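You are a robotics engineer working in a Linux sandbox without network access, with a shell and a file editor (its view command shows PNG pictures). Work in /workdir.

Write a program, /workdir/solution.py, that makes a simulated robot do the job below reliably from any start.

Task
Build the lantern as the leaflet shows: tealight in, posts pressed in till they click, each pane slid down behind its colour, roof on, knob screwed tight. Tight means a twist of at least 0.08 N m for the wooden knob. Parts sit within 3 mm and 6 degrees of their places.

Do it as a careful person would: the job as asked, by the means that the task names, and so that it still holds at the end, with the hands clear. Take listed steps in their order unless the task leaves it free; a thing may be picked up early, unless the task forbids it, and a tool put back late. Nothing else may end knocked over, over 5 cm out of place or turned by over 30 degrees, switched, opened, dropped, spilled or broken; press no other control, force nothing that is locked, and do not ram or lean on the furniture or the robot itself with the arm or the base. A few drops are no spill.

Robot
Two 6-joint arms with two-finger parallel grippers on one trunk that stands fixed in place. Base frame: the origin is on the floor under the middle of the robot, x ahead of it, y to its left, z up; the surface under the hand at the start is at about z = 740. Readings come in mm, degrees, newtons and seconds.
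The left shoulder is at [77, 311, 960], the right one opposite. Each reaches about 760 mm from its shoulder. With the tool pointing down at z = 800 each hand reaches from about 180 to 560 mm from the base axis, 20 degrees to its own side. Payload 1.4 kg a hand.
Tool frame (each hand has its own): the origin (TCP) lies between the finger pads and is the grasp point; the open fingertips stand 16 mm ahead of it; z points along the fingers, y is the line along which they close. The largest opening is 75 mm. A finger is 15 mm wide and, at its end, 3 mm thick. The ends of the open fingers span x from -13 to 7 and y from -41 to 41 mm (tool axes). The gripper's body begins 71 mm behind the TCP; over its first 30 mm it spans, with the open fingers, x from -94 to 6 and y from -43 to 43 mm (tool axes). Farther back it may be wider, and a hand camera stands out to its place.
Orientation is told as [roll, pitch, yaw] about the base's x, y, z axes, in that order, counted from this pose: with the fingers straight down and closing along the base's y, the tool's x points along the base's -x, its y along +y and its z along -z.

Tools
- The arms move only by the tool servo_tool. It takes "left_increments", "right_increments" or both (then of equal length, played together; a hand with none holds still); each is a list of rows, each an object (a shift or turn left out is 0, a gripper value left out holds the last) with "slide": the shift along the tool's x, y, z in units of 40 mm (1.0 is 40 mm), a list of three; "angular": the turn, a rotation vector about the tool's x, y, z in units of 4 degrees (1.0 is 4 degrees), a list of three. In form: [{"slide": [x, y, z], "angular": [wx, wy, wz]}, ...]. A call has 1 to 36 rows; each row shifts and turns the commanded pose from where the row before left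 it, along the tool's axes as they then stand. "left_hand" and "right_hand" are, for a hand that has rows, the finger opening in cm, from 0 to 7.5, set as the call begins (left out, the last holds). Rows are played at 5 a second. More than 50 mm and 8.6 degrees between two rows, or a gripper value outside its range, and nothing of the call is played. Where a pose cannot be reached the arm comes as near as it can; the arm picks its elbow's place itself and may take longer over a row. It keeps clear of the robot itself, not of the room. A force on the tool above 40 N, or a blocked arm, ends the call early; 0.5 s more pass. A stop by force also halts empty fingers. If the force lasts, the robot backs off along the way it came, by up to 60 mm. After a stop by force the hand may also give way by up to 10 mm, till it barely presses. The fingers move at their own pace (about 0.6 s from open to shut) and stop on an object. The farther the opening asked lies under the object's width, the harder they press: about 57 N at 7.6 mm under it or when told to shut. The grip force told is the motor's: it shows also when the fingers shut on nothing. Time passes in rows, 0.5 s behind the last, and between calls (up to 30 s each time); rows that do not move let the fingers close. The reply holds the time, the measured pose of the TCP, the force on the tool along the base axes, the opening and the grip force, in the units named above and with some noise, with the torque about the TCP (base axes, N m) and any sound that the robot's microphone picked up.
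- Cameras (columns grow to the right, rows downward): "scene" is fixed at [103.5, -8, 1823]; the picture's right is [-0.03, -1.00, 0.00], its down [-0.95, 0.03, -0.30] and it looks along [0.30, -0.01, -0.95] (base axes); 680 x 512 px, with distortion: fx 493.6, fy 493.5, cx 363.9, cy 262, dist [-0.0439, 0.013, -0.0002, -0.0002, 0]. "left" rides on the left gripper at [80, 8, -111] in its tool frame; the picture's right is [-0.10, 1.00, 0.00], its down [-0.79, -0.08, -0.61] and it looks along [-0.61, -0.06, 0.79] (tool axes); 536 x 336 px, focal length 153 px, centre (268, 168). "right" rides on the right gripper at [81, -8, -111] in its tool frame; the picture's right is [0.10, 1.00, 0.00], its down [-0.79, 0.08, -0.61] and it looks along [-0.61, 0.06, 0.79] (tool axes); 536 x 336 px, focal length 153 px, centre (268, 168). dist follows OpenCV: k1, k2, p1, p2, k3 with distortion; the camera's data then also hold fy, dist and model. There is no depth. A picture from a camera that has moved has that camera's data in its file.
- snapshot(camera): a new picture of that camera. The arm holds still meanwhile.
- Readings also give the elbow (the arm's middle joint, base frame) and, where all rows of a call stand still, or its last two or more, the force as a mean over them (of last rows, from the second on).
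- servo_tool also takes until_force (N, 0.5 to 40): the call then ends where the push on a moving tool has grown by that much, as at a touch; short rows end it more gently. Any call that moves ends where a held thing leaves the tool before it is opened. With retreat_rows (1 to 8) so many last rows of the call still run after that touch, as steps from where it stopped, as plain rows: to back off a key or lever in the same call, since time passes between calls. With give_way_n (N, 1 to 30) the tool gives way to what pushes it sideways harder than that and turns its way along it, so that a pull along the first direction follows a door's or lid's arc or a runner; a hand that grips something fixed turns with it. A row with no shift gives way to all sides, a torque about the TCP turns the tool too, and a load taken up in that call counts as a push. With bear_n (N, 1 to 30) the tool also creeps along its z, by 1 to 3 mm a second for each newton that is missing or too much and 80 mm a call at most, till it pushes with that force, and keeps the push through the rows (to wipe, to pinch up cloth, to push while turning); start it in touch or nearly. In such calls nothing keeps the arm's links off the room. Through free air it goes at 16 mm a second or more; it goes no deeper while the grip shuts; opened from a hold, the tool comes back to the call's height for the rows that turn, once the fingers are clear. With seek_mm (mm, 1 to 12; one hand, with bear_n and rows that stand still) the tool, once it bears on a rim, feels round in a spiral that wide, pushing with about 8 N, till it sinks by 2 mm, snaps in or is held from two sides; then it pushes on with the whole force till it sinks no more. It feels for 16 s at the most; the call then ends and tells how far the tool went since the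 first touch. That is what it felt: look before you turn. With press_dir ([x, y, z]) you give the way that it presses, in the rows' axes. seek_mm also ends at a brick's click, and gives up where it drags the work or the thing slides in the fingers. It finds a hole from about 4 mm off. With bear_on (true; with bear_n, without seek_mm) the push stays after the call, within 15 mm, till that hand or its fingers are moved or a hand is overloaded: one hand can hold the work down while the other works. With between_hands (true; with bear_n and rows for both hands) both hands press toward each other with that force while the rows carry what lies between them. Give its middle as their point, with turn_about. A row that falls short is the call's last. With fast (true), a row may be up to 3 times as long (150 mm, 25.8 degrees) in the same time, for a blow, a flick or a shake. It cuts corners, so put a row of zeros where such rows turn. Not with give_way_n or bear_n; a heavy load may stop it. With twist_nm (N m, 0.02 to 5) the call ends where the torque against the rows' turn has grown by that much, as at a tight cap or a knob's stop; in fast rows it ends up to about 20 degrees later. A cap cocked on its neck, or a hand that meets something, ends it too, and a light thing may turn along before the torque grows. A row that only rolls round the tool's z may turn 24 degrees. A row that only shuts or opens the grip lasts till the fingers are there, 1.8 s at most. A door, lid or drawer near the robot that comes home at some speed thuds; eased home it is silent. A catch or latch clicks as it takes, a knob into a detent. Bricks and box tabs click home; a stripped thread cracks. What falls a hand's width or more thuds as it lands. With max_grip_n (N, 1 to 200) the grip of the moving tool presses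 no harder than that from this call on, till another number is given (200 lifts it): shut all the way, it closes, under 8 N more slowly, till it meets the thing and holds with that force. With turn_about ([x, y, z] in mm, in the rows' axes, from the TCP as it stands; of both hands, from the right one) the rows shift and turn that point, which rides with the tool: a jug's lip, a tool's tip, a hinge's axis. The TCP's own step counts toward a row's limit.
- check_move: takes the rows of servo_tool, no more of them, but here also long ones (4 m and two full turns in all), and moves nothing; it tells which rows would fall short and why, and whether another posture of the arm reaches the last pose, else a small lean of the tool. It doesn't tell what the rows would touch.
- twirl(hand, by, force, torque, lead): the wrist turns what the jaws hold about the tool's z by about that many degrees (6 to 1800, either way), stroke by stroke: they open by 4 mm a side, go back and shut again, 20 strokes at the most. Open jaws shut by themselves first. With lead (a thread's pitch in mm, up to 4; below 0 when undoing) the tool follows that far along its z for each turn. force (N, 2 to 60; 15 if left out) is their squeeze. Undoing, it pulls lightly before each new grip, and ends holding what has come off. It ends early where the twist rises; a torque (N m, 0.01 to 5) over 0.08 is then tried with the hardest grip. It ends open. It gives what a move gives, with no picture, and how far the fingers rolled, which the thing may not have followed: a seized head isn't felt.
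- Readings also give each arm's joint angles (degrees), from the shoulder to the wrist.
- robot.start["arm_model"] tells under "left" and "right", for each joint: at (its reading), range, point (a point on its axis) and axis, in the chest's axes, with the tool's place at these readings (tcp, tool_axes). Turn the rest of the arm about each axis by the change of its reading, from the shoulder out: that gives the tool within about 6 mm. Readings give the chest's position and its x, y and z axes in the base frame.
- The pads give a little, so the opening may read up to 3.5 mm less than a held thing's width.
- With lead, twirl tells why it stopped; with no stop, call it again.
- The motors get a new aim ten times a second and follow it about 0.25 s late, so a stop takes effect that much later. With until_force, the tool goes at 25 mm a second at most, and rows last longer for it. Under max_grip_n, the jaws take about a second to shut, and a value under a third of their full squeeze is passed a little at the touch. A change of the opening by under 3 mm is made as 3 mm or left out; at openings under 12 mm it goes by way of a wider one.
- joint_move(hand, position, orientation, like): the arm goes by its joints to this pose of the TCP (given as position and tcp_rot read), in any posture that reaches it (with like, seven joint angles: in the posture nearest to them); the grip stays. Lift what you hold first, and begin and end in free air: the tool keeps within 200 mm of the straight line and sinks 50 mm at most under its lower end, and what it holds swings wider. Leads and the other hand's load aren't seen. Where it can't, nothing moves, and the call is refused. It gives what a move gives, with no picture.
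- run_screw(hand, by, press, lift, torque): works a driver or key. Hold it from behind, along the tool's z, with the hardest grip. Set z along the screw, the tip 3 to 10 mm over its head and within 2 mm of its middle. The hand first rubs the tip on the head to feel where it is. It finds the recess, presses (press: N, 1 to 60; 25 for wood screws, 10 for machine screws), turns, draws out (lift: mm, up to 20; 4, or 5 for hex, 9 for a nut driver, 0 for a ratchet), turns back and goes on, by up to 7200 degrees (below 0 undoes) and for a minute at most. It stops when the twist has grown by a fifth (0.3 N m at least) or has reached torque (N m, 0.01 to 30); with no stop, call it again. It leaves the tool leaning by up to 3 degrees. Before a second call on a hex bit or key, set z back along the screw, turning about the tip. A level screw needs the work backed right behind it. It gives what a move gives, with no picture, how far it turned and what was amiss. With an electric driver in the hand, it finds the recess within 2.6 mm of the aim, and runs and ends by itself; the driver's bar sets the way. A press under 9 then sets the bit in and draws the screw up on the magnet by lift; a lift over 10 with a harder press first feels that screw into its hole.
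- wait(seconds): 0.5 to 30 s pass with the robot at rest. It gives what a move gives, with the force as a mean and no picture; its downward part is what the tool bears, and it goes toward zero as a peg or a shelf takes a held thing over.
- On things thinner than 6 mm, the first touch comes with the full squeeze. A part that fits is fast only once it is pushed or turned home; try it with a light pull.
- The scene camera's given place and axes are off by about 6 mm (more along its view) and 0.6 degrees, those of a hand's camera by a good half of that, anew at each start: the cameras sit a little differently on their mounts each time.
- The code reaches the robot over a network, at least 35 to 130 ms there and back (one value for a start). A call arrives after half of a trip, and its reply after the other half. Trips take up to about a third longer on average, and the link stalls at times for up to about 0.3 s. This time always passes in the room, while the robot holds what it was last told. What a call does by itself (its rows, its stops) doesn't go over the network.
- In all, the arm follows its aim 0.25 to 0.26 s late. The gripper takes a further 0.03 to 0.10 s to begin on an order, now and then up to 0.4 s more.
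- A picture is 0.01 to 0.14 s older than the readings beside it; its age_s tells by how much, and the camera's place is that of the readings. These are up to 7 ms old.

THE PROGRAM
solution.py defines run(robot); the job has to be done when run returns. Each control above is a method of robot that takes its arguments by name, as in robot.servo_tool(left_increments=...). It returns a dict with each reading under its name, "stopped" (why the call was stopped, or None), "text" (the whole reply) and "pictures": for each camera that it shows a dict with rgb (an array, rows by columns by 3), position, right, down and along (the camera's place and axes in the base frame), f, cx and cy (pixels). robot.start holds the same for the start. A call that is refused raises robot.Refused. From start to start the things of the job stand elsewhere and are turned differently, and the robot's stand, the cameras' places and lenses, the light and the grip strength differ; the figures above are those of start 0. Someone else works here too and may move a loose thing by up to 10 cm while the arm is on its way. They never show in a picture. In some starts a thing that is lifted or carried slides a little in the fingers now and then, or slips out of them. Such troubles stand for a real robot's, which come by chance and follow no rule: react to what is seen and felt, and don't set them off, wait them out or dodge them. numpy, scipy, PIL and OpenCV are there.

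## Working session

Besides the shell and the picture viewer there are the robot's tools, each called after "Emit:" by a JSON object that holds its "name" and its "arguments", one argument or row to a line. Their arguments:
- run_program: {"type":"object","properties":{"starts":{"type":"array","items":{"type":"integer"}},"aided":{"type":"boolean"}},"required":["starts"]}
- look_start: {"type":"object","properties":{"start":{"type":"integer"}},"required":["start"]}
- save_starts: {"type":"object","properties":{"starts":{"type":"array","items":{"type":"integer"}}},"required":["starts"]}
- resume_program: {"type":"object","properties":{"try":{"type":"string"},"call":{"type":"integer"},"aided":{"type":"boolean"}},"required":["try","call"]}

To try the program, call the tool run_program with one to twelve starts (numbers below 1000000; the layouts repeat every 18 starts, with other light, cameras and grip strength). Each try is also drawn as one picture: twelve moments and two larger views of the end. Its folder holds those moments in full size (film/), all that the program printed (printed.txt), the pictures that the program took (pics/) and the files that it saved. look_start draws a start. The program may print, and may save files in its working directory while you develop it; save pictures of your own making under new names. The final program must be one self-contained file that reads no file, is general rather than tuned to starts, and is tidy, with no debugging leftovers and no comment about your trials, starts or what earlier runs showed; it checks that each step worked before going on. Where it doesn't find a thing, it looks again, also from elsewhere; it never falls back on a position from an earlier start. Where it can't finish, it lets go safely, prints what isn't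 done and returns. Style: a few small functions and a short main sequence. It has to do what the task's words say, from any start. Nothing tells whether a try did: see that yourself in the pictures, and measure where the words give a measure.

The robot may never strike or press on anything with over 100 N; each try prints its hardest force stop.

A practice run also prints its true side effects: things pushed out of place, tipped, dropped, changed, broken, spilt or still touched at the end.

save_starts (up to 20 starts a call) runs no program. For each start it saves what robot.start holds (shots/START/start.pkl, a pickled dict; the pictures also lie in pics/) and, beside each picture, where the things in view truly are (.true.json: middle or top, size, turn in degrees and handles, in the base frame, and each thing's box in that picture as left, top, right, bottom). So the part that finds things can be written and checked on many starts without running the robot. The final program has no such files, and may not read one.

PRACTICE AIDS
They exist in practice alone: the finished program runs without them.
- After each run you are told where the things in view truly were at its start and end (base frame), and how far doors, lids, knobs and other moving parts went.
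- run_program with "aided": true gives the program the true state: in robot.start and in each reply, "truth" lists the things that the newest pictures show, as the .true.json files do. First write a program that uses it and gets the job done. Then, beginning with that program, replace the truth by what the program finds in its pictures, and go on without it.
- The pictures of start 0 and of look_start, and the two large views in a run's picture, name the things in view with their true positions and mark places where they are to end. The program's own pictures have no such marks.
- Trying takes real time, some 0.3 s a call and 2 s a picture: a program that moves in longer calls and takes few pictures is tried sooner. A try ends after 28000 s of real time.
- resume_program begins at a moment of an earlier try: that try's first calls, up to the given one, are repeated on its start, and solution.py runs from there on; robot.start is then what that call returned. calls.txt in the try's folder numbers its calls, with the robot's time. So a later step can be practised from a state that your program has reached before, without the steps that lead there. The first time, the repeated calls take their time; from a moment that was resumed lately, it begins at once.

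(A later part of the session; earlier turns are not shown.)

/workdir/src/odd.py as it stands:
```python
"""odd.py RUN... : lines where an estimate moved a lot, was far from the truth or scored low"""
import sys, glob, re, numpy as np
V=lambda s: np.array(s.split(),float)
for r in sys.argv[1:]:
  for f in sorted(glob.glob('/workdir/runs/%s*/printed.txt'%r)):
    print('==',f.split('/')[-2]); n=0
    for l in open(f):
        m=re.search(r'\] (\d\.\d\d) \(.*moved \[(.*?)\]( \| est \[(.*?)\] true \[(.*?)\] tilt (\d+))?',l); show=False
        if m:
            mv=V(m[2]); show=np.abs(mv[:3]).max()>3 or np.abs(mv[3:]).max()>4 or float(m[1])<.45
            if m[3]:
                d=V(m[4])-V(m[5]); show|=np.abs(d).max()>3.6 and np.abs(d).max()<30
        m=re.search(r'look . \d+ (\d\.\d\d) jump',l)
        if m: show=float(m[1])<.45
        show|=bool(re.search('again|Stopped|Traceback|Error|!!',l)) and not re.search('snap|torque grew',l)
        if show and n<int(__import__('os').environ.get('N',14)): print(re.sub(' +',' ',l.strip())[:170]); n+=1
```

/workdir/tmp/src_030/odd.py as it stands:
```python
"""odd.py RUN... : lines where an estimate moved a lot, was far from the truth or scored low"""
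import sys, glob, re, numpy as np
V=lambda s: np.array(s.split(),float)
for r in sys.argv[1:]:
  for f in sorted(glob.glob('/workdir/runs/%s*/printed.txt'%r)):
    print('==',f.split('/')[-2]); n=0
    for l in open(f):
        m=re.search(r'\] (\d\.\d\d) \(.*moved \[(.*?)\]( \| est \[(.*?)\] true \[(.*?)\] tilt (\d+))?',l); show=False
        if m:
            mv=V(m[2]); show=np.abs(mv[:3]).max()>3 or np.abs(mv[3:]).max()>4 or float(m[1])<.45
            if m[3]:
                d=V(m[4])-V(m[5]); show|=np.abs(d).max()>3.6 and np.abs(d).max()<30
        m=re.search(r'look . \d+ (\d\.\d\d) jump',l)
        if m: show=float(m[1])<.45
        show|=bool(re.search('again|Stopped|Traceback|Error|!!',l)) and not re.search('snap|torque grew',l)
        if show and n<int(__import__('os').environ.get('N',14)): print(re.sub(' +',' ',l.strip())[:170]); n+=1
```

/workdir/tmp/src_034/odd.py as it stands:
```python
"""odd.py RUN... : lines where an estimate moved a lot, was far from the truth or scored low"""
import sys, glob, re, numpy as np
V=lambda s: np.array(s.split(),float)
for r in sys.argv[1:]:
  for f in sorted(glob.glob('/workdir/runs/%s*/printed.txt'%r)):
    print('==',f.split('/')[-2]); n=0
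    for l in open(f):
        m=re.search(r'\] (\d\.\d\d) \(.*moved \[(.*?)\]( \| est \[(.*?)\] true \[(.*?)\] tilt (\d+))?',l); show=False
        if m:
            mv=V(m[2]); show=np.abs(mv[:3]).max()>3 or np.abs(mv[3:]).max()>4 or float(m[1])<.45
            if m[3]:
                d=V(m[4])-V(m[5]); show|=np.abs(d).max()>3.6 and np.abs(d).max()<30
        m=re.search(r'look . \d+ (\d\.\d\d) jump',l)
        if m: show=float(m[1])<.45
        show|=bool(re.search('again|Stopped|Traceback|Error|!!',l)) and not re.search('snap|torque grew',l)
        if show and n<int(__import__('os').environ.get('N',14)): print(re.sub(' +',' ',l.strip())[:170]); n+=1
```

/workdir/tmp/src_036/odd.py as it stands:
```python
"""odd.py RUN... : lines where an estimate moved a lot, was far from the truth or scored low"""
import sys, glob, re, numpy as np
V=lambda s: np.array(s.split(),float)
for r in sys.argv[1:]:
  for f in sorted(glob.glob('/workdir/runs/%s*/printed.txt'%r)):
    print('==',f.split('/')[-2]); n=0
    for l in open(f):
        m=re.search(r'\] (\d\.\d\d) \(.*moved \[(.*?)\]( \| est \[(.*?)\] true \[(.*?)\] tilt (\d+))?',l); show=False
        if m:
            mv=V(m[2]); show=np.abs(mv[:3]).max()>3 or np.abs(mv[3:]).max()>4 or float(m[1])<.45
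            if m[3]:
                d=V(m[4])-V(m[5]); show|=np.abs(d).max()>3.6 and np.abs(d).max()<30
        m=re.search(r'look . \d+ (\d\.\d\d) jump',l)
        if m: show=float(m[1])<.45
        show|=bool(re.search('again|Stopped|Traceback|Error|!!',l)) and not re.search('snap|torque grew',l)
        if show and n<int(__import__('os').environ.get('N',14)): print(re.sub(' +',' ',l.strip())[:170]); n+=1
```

Emit:
{"name": "run_program", "arguments": {
  "starts": [88,89,90,91,92,93,94,95,96,97,98,99],
  "aided": true
}}

```text
start 88: the program ran to its end; ended at 859 s after 576 calls; force stops 0; side effects: none; picture: runs/045_start88/film.png
truly, at the start (base frame, mm): beeswax tealight middle [476.0, -462.0, 747.0], turned 174.0 degrees; red glass pane middle [442.0, -265.0, 798.0], turned -90.0 degrees; blue glass pane middle [542.0, -150.0, 798.0], turned -90.0 degrees; yellow glass pane middle [442.0, -155.0, 798.0], turned -90.0 degrees; green glass pane middle [542.0, -260.0, 798.0], turned -90.0 degrees; lantern roof middle [449.0, 230.0, 777.0], turned -82.0 degrees; grooved lantern post middle [553.0, 325.0, 807.0], turned -90.0 degrees; grooved lantern post middle [553.0, 265.0, 807.0], turned -90.0 degrees; grooved lantern post middle [553.0, 205.0, 807.0], turned -90.0 degrees; grooved lantern post middle [553.0, 145.0, 807.0], turned -90.0 degrees; wooden knob middle [505.0, 380.0, 766.0], turned -90.0 degrees; purple moon cloth middle [418.0, 605.0, 763.0], its own corners [[350.0, 643.0, 740.0], [337.0, 532.0, 741.0], [557.0, 514.0, 740.0], [476.0, 714.0, 740.0]], 38% lying open
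truly, at the end (base frame, mm): red glass pane middle [443.0, 8.0, 818.0], turned -90.0 degrees; blue glass pane middle [487.0, -35.0, 818.0], turned -180.0 degrees; lantern roof middle [487.0, 9.0, 891.0], turned -89.0 degrees; grooved lantern post middle [442.0, 53.0, 814.0], turned -90.0 degrees; grooved lantern post middle [443.0, -35.0, 814.0], turned -89.0 degrees; grooved lantern post middle [531.0, -35.0, 814.0], turned -180.0 degrees; wooden knob middle [487.0, 9.0, 927.0], turned -72.0 degrees; slate lantern base middle [487.0, 9.0, 759.0], turned -90.0 degrees; lantern board middle [486.0, 9.0, 752.0], turned -90.0 degrees; lantern leaflet middle [716.0, 0.0, 873.0], turned -88.0 degrees
gers l 40 -> 40.0 0.0
[570 850s]     look l 140 0.92 jump [ 0.5 -0.4 -0.5  0.1  0.1  0.1] base [ 0.9 -0.9 -0.2]
[573 853s]     look l 141 0.96 jump [ 0.4  0.  -0.2 -0.   0.   0. ] base [ 0.9 -0.9 -0.2]
[574 853s]     look r 142 0.79 jump [-0.   0.1  0.1 -0.   0.   0. ] base [ 1.  -1.5 -0.1]
[574 853s]      at_home knob [141, 142] 0.79 () moved [ 1.4  2.1  0.2 -0.   0.   0. ] | est [  2.4   0.6 158. ] true [  2.  -1. 158.] tilt 0
The lantern is built.
[574 853s]     swing lack 0.81 2 [ -1.7  30.9 190.9]
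[575 855s]     swing l [ -0.3  31.4 229.4] yaw 5 lean 39 lag [ 1.5  0.5 -1.4]
[576 859s]     swing l [-70.9 190.  199.6] yaw -65 lean 55 lag [-0.9  0.1 -0.3]
[576 859s] END cpu 55 wall 1256

start 89: the program ran to its end; ended at 970 s after 635 calls; force stops 0; side effects: none; picture: runs/045_start89/film.png
truly, at the start (base frame, mm): beeswax tealight middle [534.0, -398.0, 754.0], turned -126.0 degrees; red glass pane middle [442.0, -265.0, 798.0], turned -90.0 degrees; blue glass pane middle [542.0, -150.0, 798.0], turned -90.0 degrees; yellow glass pane middle [442.0, -155.0, 798.0], turned -90.0 degrees; green glass pane middle [542.0, -260.0, 798.0], turned -90.0 degrees; lantern roof middle [449.0, 230.0, 777.0], turned -82.0 degrees; grooved lantern post middle [553.0, 325.0, 807.0], turned -90.0 degrees; grooved lantern post middle [553.0, 265.0, 807.0], turned -90.0 degrees; grooved lantern post middle [553.0, 205.0, 807.0], turned -90.0 degrees; grooved lantern post middle [553.0, 145.0, 807.0], turned -90.0 degrees; wooden knob middle [494.0, 429.0, 753.0], turned 33.0 degrees; purple moon cloth middle [418.0, 605.0, 763.0], its own corners [[350.0, 643.0, 740.0], [337.0, 532.0, 741.0], [557.0, 514.0, 740.0], [476.0, 714.0, 740.0]], 38% lying open
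truly, at the end (base frame, mm): red glass pane middle [443.0, 9.0, 818.0], turned -90.0 degrees; blue glass pane middle [486.0, -35.0, 818.0], turned 180.0 degrees; green glass pane middle [487.0, 53.0, 818.0], turned -180.0 degrees; lantern roof middle [487.0, 9.0, 891.0], turned -179.0 degrees; grooved lantern post middle [443.0, 53.0, 814.0], turned -91.0 degrees; grooved lantern post middle [443.0, -35.0, 814.0], turned -90.0 degrees; grooved lantern post middle [531.0, 53.0, 814.0], turned -90.0 degrees; grooved lantern post middle [531.0, -35.0, 814.0], turned -90.0 degrees; wooden knob middle [487.0, 9.0, 927.0], turned -177.0 degrees; slate lantern base middle [487.0, 9.0, 759.0], turned -90.0 degrees; lantern board middle [486.0, 10.0, 752.0], turned -90.0 degrees; lantern leaflet middle [718.0, 4.0, 873.0], turned -91.0 degrees
   fingers l 40 -> 39.8 0.0
[629 962s]     look l 151 0.89 jump [ 0.7 -0.4 -0.4  0.1  0.1  0.1] base [0.5 0.1 0.2]
[632 964s]     look l 152 0.94 jump [ 0.5  0.5  0.3 -0.1  0.   0. ] base [0.5 0.1 0.2]
[633 964s]     look r 153 0.78 jump [ 0.   0.1  0.1 -0.   0.   0. ] base [ 1.  -0.5 -0.2]
[633 964s]      at_home knob [152, 153] 0.69 () moved [ 0.4  0.6  0.6 -0.  -0.   0. ] | est [  1.4   0.1 158.4] true [  2.  -1. 158.] tilt 0
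The lantern is built.
[633 964s]     swing lack 1.08 2 [ -4.6  24.6 189.1]
[634 966s]     swing l [ -5.2  24.  228.6] yaw 5 lean 40 lag [-0.7 -0.7 -0.5]
[635 970s]     swing l [-71.5 190.8 199.3] yaw -64 lean 55 lag [-1.5  0.8 -0.7]
[635 970s] END cpu 81 wall 1393

start 90: the program ran to its end; ended at 894 s after 586 calls; force stops 0; side effects: none; picture: runs/045_start90/film.png
truly, at the start (base frame, mm): beeswax tealight middle [429.0, -436.0, 747.0], turned -18.0 degrees; red glass pane middle [392.0, -265.0, 798.0], turned -90.0 degrees; blue glass pane middle [492.0, -150.0, 798.0], turned -90.0 degrees; yellow glass pane middle [392.0, -155.0, 798.0], turned -90.0 degrees; green glass pane middle [492.0, -260.0, 798.0], turned -90.0 degrees; lantern roof middle [399.0, 230.0, 777.0], turned -82.0 degrees; grooved lantern post middle [503.0, 325.0, 807.0], turned -90.0 degrees; grooved lantern post middle [503.0, 265.0, 807.0], turned -90.0 degrees; grooved lantern post middle [503.0, 205.0, 807.0], turned -90.0 degrees; grooved lantern post middle [503.0, 145.0, 807.0], turned -90.0 degrees; wooden knob middle [455.0, 380.0, 766.0], turned -90.0 degrees; purple moon cloth middle [368.0, 605.0, 763.0], its own corners [[300.0, 643.0, 740.0], [287.0, 532.0, 741.0], [507.0, 514.0, 740.0], [426.0, 714.0, 740.0]], 38% lying open
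truly, at the end (base frame, mm): red glass pane middle [393.0, 9.0, 818.0], turned -90.0 degrees; blue glass pane middle [437.0, -36.0, 818.0], turned 180.0 degrees; lantern roof middle [437.0, 9.0, 891.0], turned -89.0 degrees; grooved lantern post middle [393.0, 53.0, 814.0], turned -90.0 degrees; grooved lantern post middle [393.0, -35.0, 814.0], turned -90.0 degrees; grooved lantern post middle [481.0, -36.0, 814.0], turned 180.0 degrees; wooden knob middle [437.0, 9.0, 927.0], turned -74.0 degrees; slate lantern base middle [437.0, 9.0, 759.0], turned -90.0 degrees; lantern board middle [436.0, 9.0, 752.0], turned -90.0 degrees; lantern leaflet middle [675.0, 49.0, 873.0], turned -92.0 degrees
ers l 40 -> 40.0 0.1
[580 886s]     look l 140 0.93 jump [ 0.7 -0.3 -0.3  0.1  0.1  0.1] base [ 0.6  0.4 -0. ]
[583 888s]     look l 141 0.93 jump [ 0.4 -0.1 -0.   0.   0.   0. ] base [ 0.6  0.4 -0. ]
[584 888s]     look r 142 0.80 jump [ 0.   0.2  0.1 -0.  -0.   0. ] base [ 1.3 -1.  -0.4]
[584 888s]      at_home knob [141, 142] 0.82 () moved [ 1.3  1.   0.3 -0.   0.   0. ] | est [  2.6  -0.1 158.1] true [  2.  -1. 158.] tilt 0
The lantern is built.
[584 888s]     swing lack 0.96 2 [ -1.8  20.7 190.1]
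[585 890s]     swing l [ -2.4  22.4 228.4] yaw -6 lean 43 lag [-0.6  1.7 -1.7]
[586 894s]     swing l [-70.2 190.1 198.7] yaw -64 lean 56 lag [-0.1  0.1 -1.3]
[586 894s] END cpu 56 wall 1368

start 91: the program ran to its end; ended at 931 s after 627 calls; force stops 0; side effects: none; picture: runs/045_start91/film.png
truly, at the start (base frame, mm): beeswax tealight middle [540.0, -383.0, 756.0], turned -108.0 degrees; red glass pane middle [442.0, -265.0, 798.0], turned -90.0 degrees; blue glass pane middle [542.0, -150.0, 798.0], turned -90.0 degrees; yellow glass pane middle [442.0, -155.0, 798.0], turned -90.0 degrees; green glass pane middle [542.0, -260.0, 798.0], turned -90.0 degrees; lantern roof middle [449.0, 230.0, 777.0], turned -82.0 degrees; grooved lantern post middle [553.0, 325.0, 807.0], turned -90.0 degrees; grooved lantern post middle [553.0, 265.0, 807.0], turned -90.0 degrees; grooved lantern post middle [553.0, 205.0, 807.0], turned -90.0 degrees; grooved lantern post middle [553.0, 145.0, 807.0], turned -90.0 degrees; wooden knob middle [496.0, 403.0, 762.0], turned 90.0 degrees; purple moon cloth middle [418.0, 605.0, 763.0], its own corners [[350.0, 643.0, 740.0], [337.0, 532.0, 741.0], [557.0, 514.0, 740.0], [476.0, 714.0, 740.0]], 38% lying open
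truly, at the end (base frame, mm): red glass pane middle [443.0, 9.0, 818.0], turned -90.0 degrees; blue glass pane middle [487.0, -35.0, 818.0], turned 180.0 degrees; green glass pane middle [487.0, 53.0, 818.0], turned 180.0 degrees; lantern roof middle [487.0, 9.0, 891.0], turned -90.0 degrees; grooved lantern post middle [443.0, 53.0, 814.0], turned -90.0 degrees; grooved lantern post middle [443.0, -35.0, 814.0], turned -90.0 degrees; grooved lantern post middle [531.0, 53.0, 814.0], turned -90.0 degrees; grooved lantern post middle [531.0, -35.0, 814.0], turned -90.0 degrees; wooden knob middle [487.0, 9.0, 927.0], turned -154.0 degrees; slate lantern base middle [487.0, 9.0, 759.0], turned -90.0 degrees; lantern board middle [486.0, 10.0, 752.0], turned -90.0 degrees; lantern leaflet middle [711.0, 23.0, 873.0], turned -91.0 degrees
ers l 40 -> 40.0 0.1
[621 923s]     look l 148 0.95 jump [ 1.8 -0.4 -1.   0.1  0.1  0.2] base [ 0.5  0.2 -0.3]
[624 925s]     look l 149 0.98 jump [-0.5 -0.1  0.   0.  -0.1 -0.1] base [ 0.4  0.2 -0.3]
[625 925s]     look r 150 0.77 jump [-0.   0.1  0.  -0.   0.   0. ] base [ 0.9 -0.1 -0.4]
[625 925s]      at_home knob [149, 150] 0.69 () moved [ 1.4  0.9  0.3 -0.1 -0.   0. ] | est [  2.3   0.8 158.1] true [  2.  -1. 158.] tilt 0
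The lantern is built.
[625 925s]     swing lack 0.83 2 [ -5.9  28.3 190.2]
[626 927s]     swing l [ -6.2  30.4 229.2] yaw 17 lean 39 lag [-0.2  2.  -0.9]
[627 931s]     swing l [-71.3 192.1 199.9] yaw -65 lean 55 lag [-1.3  2.  -0.1]
[627 931s] END cpu 73 wall 1364

start 92: the program ran to its end; ended at 901 s after 588 calls; force stops 0; side effects: none; picture: runs/045_start92/film.png
truly, at the start (base frame, mm): beeswax tealight middle [510.0, -380.0, 756.0], turned -113.0 degrees; red glass pane middle [442.0, -265.0, 798.0], turned -90.0 degrees; blue glass pane middle [542.0, -150.0, 798.0], turned -90.0 degrees; yellow glass pane middle [442.0, -155.0, 798.0], turned -90.0 degrees; green glass pane middle [542.0, -260.0, 798.0], turned -90.0 degrees; lantern roof middle [434.0, 234.0, 777.0], turned -61.0 degrees; grooved lantern post middle [553.0, 325.0, 807.0], turned -90.0 degrees; grooved lantern post middle [553.0, 265.0, 807.0], turned -90.0 degrees; grooved lantern post middle [553.0, 205.0, 807.0], turned -90.0 degrees; grooved lantern post middle [553.0, 145.0, 807.0], turned -90.0 degrees; wooden knob middle [505.0, 380.0, 766.0], turned -90.0 degrees; purple moon cloth middle [418.0, 605.0, 763.0], its own corners [[350.0, 643.0, 740.0], [337.0, 532.0, 741.0], [557.0, 514.0, 740.0], [476.0, 714.0, 740.0]], 38% lying open; slate lantern base middle [485.0, 10.0, 759.0], turned -90.0 degrees; lantern board middle [485.0, 10.0, 752.0], turned -90.0 degrees
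truly, at the end (base frame, mm): red glass pane middle [442.0, 9.0, 818.0], turned -90.0 degrees; blue glass pane middle [486.0, -35.0, 818.0], turned 180.0 degrees; lantern roof middle [486.0, 9.0, 891.0], turned -179.0 degrees; grooved lantern post middle [442.0, 53.0, 814.0], turned -91.0 degrees; grooved lantern post middle [442.0, -35.0, 814.0], turned -90.0 degrees; grooved lantern post middle [530.0, -35.0, 814.0], turned -90.0 degrees; wooden knob middle [486.0, 9.0, 927.0], turned -74.0 degrees; slate lantern base middle [486.0, 9.0, 759.0], turned -90.0 degrees; lantern board middle [486.0, 10.0, 752.0], turned -90.0 degrees; lantern leaflet middle [724.0, 57.0, 873.0], turned -92.0 degrees
gers l 40 -> 40.0 0.1
[582 893s]     look l 140 0.90 jump [ 0.1  0.   0.   0.   0.  -0. ] base [ 1.2 -0.7 -0.8]
[585 896s]     look l 141 0.94 jump [ 0.5 -0.2 -0.3  0.1  0.1  0.1] base [ 1.2 -0.7 -0.8]
[586 896s]     look r 142 0.77 jump [-0.   0.1  0.1 -0.   0.   0. ] base [ 0.7 -0.8 -0.3]
[586 896s]      at_home knob [141, 142] 0.78 () moved [-0.3  1.8  0.1 -0.   0.  -0. ] | est [  0.4   1.  157.8] true [  1.  -1. 158.] tilt 0
The lantern is built.
[586 896s]     swing lack 0.98 2 [ -2.5  24.5 189.4]
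[587 898s]     swing l [ -0.6  25.8 229.4] yaw 7 lean 40 lag [ 2.   1.4 -0.1]
[588 901s]     swing l [-69.3 192.  198.8] yaw -65 lean 55 lag [ 0.7  2.  -1.2]
[588 901s] END cpu 59 wall 1328

start 93: the program ran to its end; ended at 949 s after 618 calls; force stops 0; side effects: none; picture: runs/045_start93/film.png
truly, at the start (base frame, mm): beeswax tealight middle [511.0, -470.0, 747.0], turned -77.0 degrees; red glass pane middle [442.0, -265.0, 798.0], turned -90.0 degrees; blue glass pane middle [542.0, -150.0, 798.0], turned -90.0 degrees; yellow glass pane middle [442.0, -155.0, 798.0], turned -90.0 degrees; green glass pane middle [542.0, -260.0, 798.0], turned -90.0 degrees; lantern roof middle [449.0, 230.0, 777.0], turned -82.0 degrees; grooved lantern post middle [553.0, 325.0, 807.0], turned -90.0 degrees; grooved lantern post middle [553.0, 265.0, 807.0], turned -90.0 degrees; grooved lantern post middle [553.0, 205.0, 807.0], turned -90.0 degrees; grooved lantern post middle [553.0, 145.0, 807.0], turned -90.0 degrees; wooden knob middle [461.0, 455.0, 753.0], turned -53.0 degrees; purple moon cloth middle [418.0, 605.0, 763.0], its own corners [[350.0, 643.0, 740.0], [337.0, 532.0, 741.0], [557.0, 514.0, 740.0], [476.0, 714.0, 740.0]], 38% lying open
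truly, at the end (base frame, mm): red glass pane middle [443.0, 10.0, 818.0], turned -90.0 degrees; blue glass pane middle [486.0, -35.0, 818.0], turned -180.0 degrees; lantern roof middle [486.0, 9.0, 891.0], turned -179.0 degrees; grooved lantern post middle [442.0, 53.0, 814.0], turned -90.0 degrees; grooved lantern post middle [442.0, -35.0, 814.0], turned -90.0 degrees; grooved lantern post middle [530.0, -35.0, 814.0], turned -90.0 degrees; wooden knob middle [486.0, 9.0, 927.0], turned 107.0 degrees; slate lantern base middle [486.0, 9.0, 759.0], turned -90.0 degrees; lantern board middle [486.0, 10.0, 752.0], turned -90.0 degrees; lantern leaflet middle [717.0, 10.0, 873.0], turned -91.0 degrees
ingers l 40 -> 39.9 0.1
[612 940s]     look l 148 0.90 jump [ 0.3  0.3 -0.3 -0.  -0.   0. ] base [ 0.6  0.1 -0.1]
[615 943s]     look l 149 0.98 jump [-0.1  0.  -0.  -0.  -0.  -0. ] base [ 0.7 -0.1 -0.1]
[616 943s]     look r 150 0.77 jump [-0.   0.2  0.  -0.   0.   0. ] base [ 0.7 -0.7 -0.2]
[616 943s]      at_home knob [149, 150] 0.73 () moved [ 0.7  1.2  1.  -0.  -0.   0. ] | est [  1.5   0.5 158.7] true [  1.  -1. 158.] tilt 0
The lantern is built.
[616 943s]     swing lack 0.75 2 [ -4.   25.6 192. ]
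[617 945s]     swing l [ -3.6  27.1 233.3] yaw 19 lean 38 lag [0.4 1.6 1.3]
[618 949s]     swing l [-71.5 191.3 200.3] yaw -64 lean 55 lag [-1.7  1.4  0.3]
[618 949s] END cpu 79 wall 1406

start 94: the program ran to its end; ended at 902 s after 639 calls; force stops 0; side effects: none; picture: runs/045_start94/film.png
truly, at the start (base frame, mm): beeswax tealight middle [525.0, -355.0, 756.0], turned -90.0 degrees; red glass pane middle [442.0, -265.0, 798.0], turned -90.0 degrees; blue glass pane middle [542.0, -150.0, 798.0], turned -90.0 degrees; yellow glass pane middle [442.0, -155.0, 798.0], turned -90.0 degrees; green glass pane middle [542.0, -260.0, 798.0], turned -90.0 degrees; lantern roof middle [449.0, 230.0, 777.0], turned -82.0 degrees; grooved lantern post middle [553.0, 325.0, 807.0], turned -90.0 degrees; grooved lantern post middle [553.0, 265.0, 807.0], turned -90.0 degrees; grooved lantern post middle [553.0, 205.0, 807.0], turned -90.0 degrees; grooved lantern post middle [553.0, 145.0, 807.0], turned -90.0 degrees; wooden knob middle [493.0, 441.0, 753.0], turned 166.0 degrees; purple moon cloth middle [418.0, 605.0, 763.0], its own corners [[350.0, 643.0, 740.0], [337.0, 532.0, 741.0], [557.0, 514.0, 740.0], [476.0, 714.0, 740.0]], 38% lying open
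truly, at the end (base frame, mm): red glass pane middle [443.0, 9.0, 818.0], turned -90.0 degrees; blue glass pane middle [487.0, -35.0, 818.0], turned -180.0 degrees; lantern roof middle [487.0, 9.0, 891.0], turned -179.0 degrees; grooved lantern post middle [443.0, 53.0, 814.0], turned -91.0 degrees; grooved lantern post middle [443.0, -35.0, 814.0], turned -90.0 degrees; grooved lantern post middle [531.0, -35.0, 814.0], turned -90.0 degrees; wooden knob middle [487.0, 9.0, 927.0], turned -165.0 degrees; slate lantern base middle [487.0, 9.0, 759.0], turned -90.0 degrees; lantern board middle [486.0, 9.0, 752.0], turned -90.0 degrees; lantern leaflet middle [717.0, 48.0, 873.0], turned -89.0 degrees
gers l 40 -> 39.9 0.0
[633 894s]     look l 157 0.92 jump [ 0.5 -0.4 -0.4  0.1  0.1  0.1] base [ 1.3  0.1 -0.1]
[636 897s]     look l 158 0.96 jump [ 0.8  0.2 -0.1 -0.   0.1  0. ] base [ 1.3  0.1 -0.1]
[637 897s]     look r 159 0.85 jump [-0.1  0.1  0.1 -0.  -0.   0. ] base [ 1.   1.4 -0.2]
[637 897s]      at_home knob [158, 159] 0.70 () moved [ 0.5 -1.1  0.4 -0.1  0.   0. ] | est [  1.5   0.3 158.2] true [  2.  -1. 158.] tilt 0
The lantern is built.
[637 897s]     swing lack 0.84 2 [ -3.7  31.3 191.8]
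[638 899s]     swing l [ -3.5  32.4 231.3] yaw 5 lean 39 lag [ 0.1  1.1 -0.4]
[639 902s]     swing l [-71.9 190.2 199. ] yaw -64 lean 55 lag [-1.9  0.4 -0.9]
[639 902s] END cpu 68 wall 1313

start 95: the program ran to its end; ended at 880 s after 591 calls; force stops 0; side effects: none; picture: runs/045_start95/film.png
truly, at the start (base frame, mm): beeswax tealight middle [472.0, -396.0, 755.0], turned -168.0 degrees; red glass pane middle [392.0, -265.0, 798.0], turned -90.0 degrees; blue glass pane middle [492.0, -150.0, 798.0], turned -90.0 degrees; yellow glass pane middle [392.0, -155.0, 798.0], turned -90.0 degrees; green glass pane middle [492.0, -260.0, 798.0], turned -90.0 degrees; lantern roof middle [399.0, 230.0, 777.0], turned -82.0 degrees; grooved lantern post middle [503.0, 325.0, 807.0], turned -90.0 degrees; grooved lantern post middle [503.0, 265.0, 807.0], turned -90.0 degrees; grooved lantern post middle [503.0, 205.0, 807.0], turned -90.0 degrees; grooved lantern post middle [503.0, 145.0, 807.0], turned -90.0 degrees; wooden knob middle [443.0, 341.0, 762.0], turned 157.0 degrees; purple moon cloth middle [368.0, 605.0, 763.0], its own corners [[300.0, 643.0, 740.0], [287.0, 532.0, 741.0], [507.0, 514.0, 740.0], [426.0, 714.0, 740.0]], 38% lying open
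truly, at the end (base frame, mm): red glass pane middle [393.0, 9.0, 818.0], turned -90.0 degrees; blue glass pane middle [436.0, -35.0, 818.0], turned -180.0 degrees; lantern roof middle [437.0, 8.0, 891.0], turned -90.0 degrees; grooved lantern post middle [392.0, 53.0, 814.0], turned -90.0 degrees; grooved lantern post middle [393.0, -35.0, 814.0], turned -90.0 degrees; grooved lantern post middle [480.0, -35.0, 814.0], turned -90.0 degrees; wooden knob middle [437.0, 8.0, 927.0], turned -160.0 degrees; slate lantern base middle [436.0, 9.0, 759.0], turned -90.0 degrees; lantern board middle [436.0, 9.0, 752.0], turned -90.0 degrees; lantern leaflet middle [669.0, 30.0, 873.0], turned -90.0 degrees
gers l 40 -> 40.0 0.0
[585 872s]     look l 140 0.92 jump [ 0.2 -0.1 -0.3  0.   0.  -0. ] base [ 1.4 -1.1 -0.7]
[588 874s]     look l 141 0.95 jump [ 0.8 -0.2 -0.4  0.1  0.1  0.1] base [ 1.4 -1.1 -0.7]
[589 874s]     look r 142 0.80 jump [-0.   0.1  0.1 -0.  -0.   0. ] base [ 0.7 -1.3 -0.1]
[589 874s]      at_home knob [141, 142] 0.82 () moved [ 0.7  1.6  0.2 -0.1 -0.   0. ] | est [  1.4   0.3 158. ] true [  2.  -2. 158.] tilt 0
The lantern is built.
[589 874s]     swing lack 0.89 2 [ -3.2  23.9 191. ]
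[590 877s]     swing l [ -3.   23.6 230.3] yaw 7 lean 40 lag [ 0.2 -0.3 -0.7]
[591 880s]     swing l [-70.2 190.2 200.4] yaw -64 lean 56 lag [-0.2  0.3  0.4]
[591 880s] END cpu 58 wall 1283

start 96: the program ran to its end; ended at 925 s after 621 calls; force stops 0; side effects: none; picture: runs/045_start96/film.png
truly, at the start (base frame, mm): beeswax tealight middle [570.0, -458.0, 747.0], turned 67.0 degrees; red glass pane middle [442.0, -265.0, 798.0], turned -90.0 degrees; blue glass pane middle [542.0, -150.0, 798.0], turned -90.0 degrees; yellow glass pane middle [442.0, -155.0, 798.0], turned -90.0 degrees; green glass pane middle [542.0, -260.0, 798.0], turned -90.0 degrees; lantern roof middle [449.0, 230.0, 777.0], turned -82.0 degrees; grooved lantern post middle [553.0, 325.0, 807.0], turned -90.0 degrees; grooved lantern post middle [553.0, 265.0, 807.0], turned -90.0 degrees; grooved lantern post middle [553.0, 205.0, 807.0], turned -90.0 degrees; grooved lantern post middle [553.0, 145.0, 807.0], turned -90.0 degrees; wooden knob middle [487.0, 395.0, 762.0], turned 161.0 degrees; purple moon cloth middle [418.0, 605.0, 763.0], its own corners [[350.0, 643.0, 740.0], [337.0, 532.0, 741.0], [557.0, 514.0, 740.0], [476.0, 714.0, 740.0]], 38% lying open
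truly, at the end (base frame, mm): red glass pane middle [443.0, 10.0, 818.0], turned -90.0 degrees; blue glass pane middle [486.0, -34.0, 818.0], turned 180.0 degrees; lantern roof middle [487.0, 10.0, 891.0], turned -89.0 degrees; grooved lantern post middle [443.0, 54.0, 814.0], turned -90.0 degrees; grooved lantern post middle [443.0, -34.0, 814.0], turned -90.0 degrees; grooved lantern post middle [531.0, 54.0, 814.0], turned -90.0 degrees; grooved lantern post middle [531.0, -34.0, 814.0], turned -90.0 degrees; wooden knob middle [487.0, 10.0, 927.0], turned -147.0 degrees; slate lantern base middle [487.0, 10.0, 759.0], turned -90.0 degrees; lantern board middle [486.0, 10.0, 752.0], turned -90.0 degrees; lantern leaflet middle [716.0, 85.0, 873.0], turned -91.0 degrees
ers l 40 -> 40.0 0.0
[615 917s]     look l 156 0.94 jump [ 1.  -0.2 -0.7 -0.   0.   0.1] base [ 0.6  0.2 -0.1]
[618 919s]     look l 157 0.97 jump [-0.1  0.2 -0.  -0.   0.  -0. ] base [ 0.7  0.1 -0.1]
[619 919s]     look r 158 0.78 jump [-0.1  0.1  0.  -0.  -0.   0. ] base [ 0.7 -0.3 -0.2]
[619 919s]      at_home knob [157, 158] 0.76 () moved [ 0.1  1.   1.  -0.  -0.   0. ] | est [  0.8   0.7 158.8] true [  2.   0. 158.] tilt 0
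The lantern is built.
[619 919s]     swing lack 0.95 2 [ -6.5  26.9 188.3]
[620 921s]     swing l [ -5.6  26.5 225.7] yaw 19 lean 38 lag [ 0.3 -0.1 -2.6]
[621 925s]     swing l [-71.7 190.2 198.7] yaw -65 lean 55 lag [-1.7 -0.  -1.3]
[621 925s] END cpu 87 wall 1405

start 97: the program ran to its end; ended at 873 s after 607 calls; force stops 0; side effects: none; picture: runs/045_start97/film.png
truly, at the start (base frame, mm): beeswax tealight middle [525.0, -405.0, 756.0], turned -90.0 degrees; red glass pane middle [442.0, -315.0, 798.0], turned -90.0 degrees; blue glass pane middle [542.0, -200.0, 798.0], turned -90.0 degrees; yellow glass pane middle [442.0, -205.0, 798.0], turned -90.0 degrees; green glass pane middle [542.0, -310.0, 798.0], turned -90.0 degrees; lantern roof middle [433.0, 194.0, 777.0], turned 4.0 degrees; grooved lantern post middle [553.0, 275.0, 807.0], turned -90.0 degrees; grooved lantern post middle [553.0, 215.0, 807.0], turned -90.0 degrees; grooved lantern post middle [553.0, 155.0, 807.0], turned -90.0 degrees; grooved lantern post middle [553.0, 95.0, 807.0], turned -90.0 degrees; wooden knob middle [495.0, 392.0, 753.0], turned 23.0 degrees; purple moon cloth middle [418.0, 555.0, 763.0], its own corners [[350.0, 593.0, 740.0], [337.0, 482.0, 741.0], [557.0, 464.0, 740.0], [476.0, 664.0, 740.0]], 38% lying open; slate lantern base middle [485.0, -40.0, 759.0], turned -90.0 degrees; lantern board middle [485.0, -40.0, 752.0], turned -90.0 degrees; lantern leaflet middle [711.0, -51.0, 873.0], turned -92.0 degrees
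truly, at the end (base frame, mm): red glass pane middle [444.0, -40.0, 818.0], turned -91.0 degrees; blue glass pane middle [487.0, -85.0, 818.0], turned 179.0 degrees; green glass pane middle [488.0, 3.0, 818.0], turned -1.0 degrees; lantern roof middle [488.0, -41.0, 891.0], turned 0.0 degrees; grooved lantern post middle [444.0, 4.0, 814.0], turned -91.0 degrees; grooved lantern post middle [443.0, -84.0, 814.0], turned -91.0 degrees; grooved lantern post middle [532.0, 3.0, 814.0], turned -90.0 degrees; grooved lantern post middle [531.0, -85.0, 814.0], turned -91.0 degrees; wooden knob middle [488.0, -41.0, 927.0], turned 171.0 degrees; slate lantern base middle [488.0, -41.0, 759.0], turned -91.0 degrees; lantern board middle [486.0, -41.0, 752.0], turned -90.0 degrees; lantern leaflet middle [711.0, -51.0, 873.0], turned -92.0 degrees
gers l 40 -> 39.9 0.1
[601 866s]     look l 140 0.90 jump [ 0.5 -0.3 -0.6  0.1  0.1  0.1] base [ 2.2 -1.  -1.1]
[604 868s]     look l 141 0.96 jump [ 0.5 -0.1 -0.5  0.   0.   0. ] base [ 2.2 -1.  -1.1]
[605 868s]     look r 142 0.79 jump [ 0.   0.1  0.1 -0.  -0.   0. ] base [ 1.9 -1.7 -1. ]
[605 868s]      at_home knob [141, 142] 0.68 () moved [ 1.2  2.4 -0.2  0.1  0.   0. ] | est [  3.1   0.7 157.6] true [  3.  -1. 158.] tilt 0
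The lantern is built.
[605 868s]     swing lack 0.64 2 [  0.3  28.7 196.5]
[606 870s]     swing l [  1.6  29.2 235.4] yaw 3 lean 39 lag [ 1.3  0.4 -1. ]
[607 873s]     swing l [-71.9 189.3 197.7] yaw -64 lean 56 lag [-2.  -0.7 -2.3]
[607 873s] END cpu 59 wall 1254

start 98: the program ran to its end; ended at 873 s after 581 calls; force stops 0; side effects: none; picture: runs/045_start98/film.png
truly, at the start (base frame, mm): beeswax tealight middle [525.0, -355.0, 756.0], turned -90.0 degrees; red glass pane middle [442.0, -265.0, 798.0], turned -90.0 degrees; blue glass pane middle [542.0, -150.0, 798.0], turned -90.0 degrees; yellow glass pane middle [442.0, -155.0, 798.0], turned -90.0 degrees; green glass pane middle [542.0, -260.0, 798.0], turned -90.0 degrees; lantern roof middle [449.0, 230.0, 777.0], turned -82.0 degrees; grooved lantern post middle [553.0, 325.0, 807.0], turned -90.0 degrees; grooved lantern post middle [553.0, 265.0, 807.0], turned -90.0 degrees; grooved lantern post middle [553.0, 205.0, 807.0], turned -90.0 degrees; grooved lantern post middle [553.0, 145.0, 807.0], turned -90.0 degrees; wooden knob middle [505.0, 380.0, 766.0], turned -90.0 degrees; purple moon cloth middle [418.0, 605.0, 763.0], its own corners [[350.0, 643.0, 740.0], [337.0, 532.0, 741.0], [557.0, 514.0, 740.0], [476.0, 714.0, 740.0]], 38% lying open
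truly, at the end (base frame, mm): red glass pane middle [442.0, 9.0, 818.0], turned -90.0 degrees; blue glass pane middle [486.0, -35.0, 818.0], turned -180.0 degrees; green glass pane middle [486.0, 53.0, 818.0], turned -180.0 degrees; lantern roof middle [486.0, 9.0, 891.0], turned -179.0 degrees; grooved lantern post middle [442.0, 53.0, 814.0], turned -90.0 degrees; grooved lantern post middle [442.0, -35.0, 814.0], turned -90.0 degrees; grooved lantern post middle [530.0, 53.0, 814.0], turned -90.0 degrees; grooved lantern post middle [530.0, -35.0, 814.0], turned 180.0 degrees; wooden knob middle [486.0, 9.0, 927.0], turned -75.0 degrees; slate lantern base middle [486.0, 9.0, 759.0], turned -90.0 degrees; lantern board middle [486.0, 9.0, 752.0], turned -90.0 degrees; lantern leaflet middle [713.0, 17.0, 873.0], turned -91.0 degrees
gers l 40 -> 39.8 0.0
[575 865s]     look l 140 0.92 jump [ 0.6 -0.4 -0.4  0.1  0.1  0.1] base [ 1.3 -0.9 -0.8]
[578 867s]     look l 141 0.94 jump [ 0.2  0.3  0.  -0.  -0.  -0. ] base [ 1.3 -0.9 -0.8]
[579 867s]     look r 142 0.75 jump [-0.   0.2  0.1 -0.   0.   0. ] base [ 0.9 -0.5 -0.2]
[579 867s]      at_home knob [141, 142] 0.75 () moved [ 0.6  0.4  0.2 -0.   0.  -0. ] | est [  1.5  -0.1 158. ] true [  1.  -1. 158.] tilt 0
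The lantern is built.
[579 867s]     swing lack 0.90 2 [ -1.9  24.8 190.6]
[580 870s]     swing l [ -0.5  25.7 227.7] yaw 7 lean 40 lag [ 1.4  1.  -2.9]
[581 873s]     swing l [-71.7 191.6 197.4] yaw -64 lean 55 lag [-1.7  1.8 -2.5]
[581 873s] END cpu 60 wall 1368

start 99: the program ran to its end; ended at 931 s after 621 calls; force stops 0; side effects: none; picture: runs/045_start99/film.png
truly, at the start (base frame, mm): beeswax tealight middle [490.0, -386.0, 756.0], turned 2.0 degrees; red glass pane middle [392.0, -315.0, 798.0], turned -90.0 degrees; blue glass pane middle [492.0, -200.0, 798.0], turned -90.0 degrees; yellow glass pane middle [392.0, -205.0, 798.0], turned -90.0 degrees; green glass pane middle [492.0, -310.0, 798.0], turned -90.0 degrees; lantern roof middle [395.0, 191.0, 777.0], turned -127.0 degrees; grooved lantern post middle [503.0, 275.0, 807.0], turned -90.0 degrees; grooved lantern post middle [503.0, 215.0, 807.0], turned -90.0 degrees; grooved lantern post middle [503.0, 155.0, 807.0], turned -90.0 degrees; grooved lantern post middle [503.0, 95.0, 807.0], turned -90.0 degrees; wooden knob middle [452.0, 302.0, 762.0], turned -19.0 degrees; slate lantern base middle [435.0, -40.0, 759.0], turned -90.0 degrees; lantern board middle [435.0, -40.0, 752.0], turned -90.0 degrees; purple moon cloth middle [368.0, 555.0, 763.0], its own corners [[300.0, 593.0, 740.0], [287.0, 482.0, 741.0], [507.0, 464.0, 740.0], [426.0, 664.0, 740.0]], 38% lying open; lantern leaflet middle [670.0, 4.0, 873.0], turned -91.0 degrees
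truly, at the end (base frame, mm): red glass pane middle [394.0, -41.0, 818.0], turned -90.0 degrees; blue glass pane middle [437.0, -85.0, 818.0], turned 180.0 degrees; lantern roof middle [437.0, -42.0, 891.0], turned 91.0 degrees; grooved lantern post middle [393.0, 2.0, 814.0], turned -90.0 degrees; grooved lantern post middle [393.0, -86.0, 814.0], turned -90.0 degrees; grooved lantern post middle [481.0, -86.0, 814.0], turned -180.0 degrees; wooden knob middle [437.0, -42.0, 927.0], turned 178.0 degrees; slate lantern base middle [437.0, -42.0, 759.0], turned -90.0 degrees; lantern board middle [436.0, -41.0, 752.0], turned -90.0 degrees; lantern leaflet middle [670.0, 4.0, 873.0], turned -91.0 degrees
ers l 40 -> 40.0 0.1
[615 924s]     look l 148 0.93 jump [ 0.6 -0.1 -0.3  0.1  0.   0.1] base [ 0.9 -0.3 -0.1]
[618 926s]     look l 149 0.97 jump [ 0.4  0.2  0.2 -0.1  0.  -0. ] base [ 0.9 -0.3 -0.1]
[619 926s]     look r 150 0.78 jump [ 0.   0.2  0.1 -0.   0.   0. ] base [ 1.1 -1.2 -0.5]
[619 926s]      at_home knob [149, 150] 0.69 () moved [ 1.   0.3  0.2 -0.  -0.   0. ] | est [  2.1  -0.9 158. ] true [  2.  -2. 158.] tilt 0
The lantern is built.
[619 926s]     swing lack 0.78 2 [ -3.9  20.3 192.2]
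[620 928s]     swing l [ -7.1  20.2 231.8] yaw -6 lean 42 lag [-3.1 -0.  -0.2]
[621 931s]     swing l [-71.2 189.8 199.9] yaw -64 lean 56 lag [-1.2 -0.1 -0.1]
[621 931s] END cpu 84 wall 1442
```

```bash
cd /workdir; N=10 python src/odd.py 045 | cut -c1-200; grep -h "!!" runs/045_*/printed.txt | sed 's/\[[0-9]* [0-9]*s\]//; s/[0-9.]\+/N/g' | sort | uniq -c | sort -rn | head
```

```text
== 045_start88
[154 175s] watch post [46, 47] 0.70 (0.58 0.70) moved [ 0.9 0.4 -3.1 -0.3 1.1 0.4] | est [-51.2 -42.1 80.8] true [-51. -42. 81.] tilt 2
[182 205s] confirm post [53] 0.90 (0.90 0.90) moved [-0.3 0.5 -1.7 0. 0.5 0. ] | est [ 66.8 316.9 34.1] true [ 68. 315. 38.] tilt 0
[190 214s] watch post [55] 0.76 (0.64 0.76) moved [-5.9 0.2 2.5 0. -1.3 -0. ] | est [ 70.8 316.8 90.1] true [ 67. 315. 92.] tilt 0
[193 216s] watch post [56, 57] 0.71 (0.60 0.71) moved [ 0.9 0.2 -4.5 -0.1 0. 0.1] | est [-51.3 45. 80.2] true [-51. 46. 80.] tilt 1
== 045_start89
[27 37s] confirm tealight [12] 0.87 (0.87 0.88) moved [-2.4 -1.8 3.5 -0.5 -0.1 -0.3] | est [ 51. -409.8 -17.9] true [ 49. -408. -15.] tilt 21
[42 56s] watch tealight [16, 17] 0.76 (0.66 0.76) moved [ 2.1 0.1 -3.6 -0. -1.2 -0. ] | est [-4.6 -1.3 35.2] true [-4. -1. 34.] tilt 2
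[150 169s] watch post [46, 47] 0.66 (0.54 0.66) moved [ 2.1 -0.2 -4.8 0. -2.4 -0.1] | est [-52.1 -44.7 81.9] true [-51. -45. 82.] tilt 1
[382 442s] confirm roof [104] 0.04 (0.04 0.06) moved [ 0.2 -0.9 -0.2 -0.1 -0. 0.1] | est [-33.8 241.2 10. ] true [-21. 295. 8.] tilt 0
the roof is not where it was; trying again
[478 575s] look l 131 0.00 jump [0. 0. 0. 0. 0. 0.] base [ 0. 0.3 -0. ]
[481 577s] look l 133 0.00 jump [0. 0. 0. 0. 0. 0.] base [ 0.3 0.1 -0.1]
[493 595s] look l 135 0.00 jump [0. 0. 0. 0. 0. 0.] base [ 0.4 -0. -0.2]
== 045_start90
== 045_start91
[274 300s] watch blue pane [76, 77] 0.61 (0.31 0.61) moved [ 6.9 0.4 11.8 -0. -9.1 0.3] | est [ 3.1 -43.9 152.6] true [ 4. -45. 152.] tilt 8
[434 492s] watch knob [121] 0.44 (0.44 0.44) moved [ 0. -0.2 -0.1 0. 0. -0. ] | est [-54.4 200.4 3.4] true [-53. 199. 2.] tilt 94
== 045_start92
[396 459s] watch roof [107] 0.70 (0.70 0.71) moved [-0.4 -0.1 -0.5 -0. 0.3 -0. ] | est [-58. 224.7 42.6] true [-54. 225. 41.] tilt 1
== 045_start93
[315 363s] watch blue pane [86, 87] 0.64 (0.51 0.64) moved [-3.4 0.4 -2.5 -0.1 0. 0.4] | est [ -0.8 -44. 169.7] true [ -1. -45. 169.] tilt 1
[396 463s] look l 108 0.00 jump [0. 0. 0. 0. 0. 0.] base [ 0.2 0.3 -0. ]
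== 045_start94
[59 68s] at_home tealight [20, 21] 0.90 () moved [ 2.8 -0.2 3.4 0.6 -9.6 -0.1] | est [2.9 0.1 5.7] true [3. 0. 6.] tilt 10
the tealight does not sit in its place; trying again
[354 384s] watch blue pane [99, 100] 0.65 (0.42 0.65) moved [ 0.5 0.2 4.3 -0.1 -4.1 0.2] | est [ 2.4 -45.1 162.2] true [ 3. -46. 162.] tilt 3
[494 541s] look l 137 0.00 jump [0. 0. 0. 0. 0. 0.] base [-0. 0.4 0.1]
[497 543s] look l 139 0.00 jump [0. 0. 0. 0. 0. 0.] base [0.4 0.4 0. ]
[509 559s] look l 141 0.00 jump [0. 0. 0. 0. 0. 0.] base [ 0.5 0.1 -0.1]
== 045_start95
[28 38s] confirm tealight [12] 0.81 (0.81 0.85) moved [-4.2 -0.8 4.6 -1.2 -0.3 -0.3] | est [ 37.5 -407.3 -16.4] true [ 37. -406. -14.] tilt 24
[154 172s] watch post [46, 47] 0.71 (0.60 0.71) moved [ 0.9 0.3 -3.3 -0.1 0.9 0. ] | est [-50.7 -41.1 80.1] true [-50. -42. 80.] tilt 1
[434 495s] look l 120 0.00 jump [0. 0. 0. 0. 0. 0.] base [0.4 0.1 0.2]
[437 497s] look l 122 0.00 jump [0. 0. 0. 0. 0. 0.] base [ 0.1 -0.2 0.1]
[447 512s] look l 124 0.00 jump [0. 0. 0. 0. 0. 0.] base [ 0.1 -0.4 -0. ]
== 045_start96
[344 374s] look r 96 0.12 jump [0. 0. 0. 0. 0. 0.] base [ 0.1 0. -0.1]
[345 374s] watch yellow pane [96, 97] 0.24 (0.24 0.32) moved [-1. 0.1 -0.7 0.1 0.4 0.1] | est [ 44.8 1.3 170.1] true [ 35. -6. 156.] tilt 2
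[387 423s] watch roof [107] 0.71 (0.71 0.72) moved [-0.4 -0. -0.9 -0.1 0.6 0.3] | est [-43.8 220.9 41.8] true [-40. 220. 40.] tilt 1
[418 455s] confirm knob [117] 0.02 (0.02 0.07) moved [ 0.1 0.3 0.1 0. 0. -0. ] | est [ 2.3 386.4 -7.6] true [ 66. 363. -7.] tilt 90
the knob is not where it was; trying again
== 045_start97
[439 488s] look l 120 0.00 jump [0. 0. 0. 0. 0. 0.] base [ 0.8 -1.1 -0.2]
[442 490s] look l 122 0.00 jump [0. 0. 0. 0. 0. 0.] base [ 0.8 -1.4 -0.2]
[454 509s] look l 124 0.00 jump [0. 0. 0. 0. 0. 0.] base [ 0.8 -1.4 -0.3]
== 045_start98
[393 448s] look l 108 0.27 jump [0. 0. 0. 0. 0. 0.] base [ 0.8 0. -0.5]
== 045_start99
[82 101s] watch post [26, 27] 0.74 (0.74 0.83) moved [-0.5 0. -3.5 -0.1 0.5 -0. ] | est [ 47.1 -36.7 82.3] true [ 47. -36. 81.] tilt 1
[496 579s] look l 132 0.29 jump [0. 0. 0. 0. 0. 0.] base [ 0.5 -0.3 -0.2]
     48     !!  ['heard: snap']
     24     !! stopped in row N (left hand): the torque grew by the amount asked; the commanded pose is now the measured one []
```

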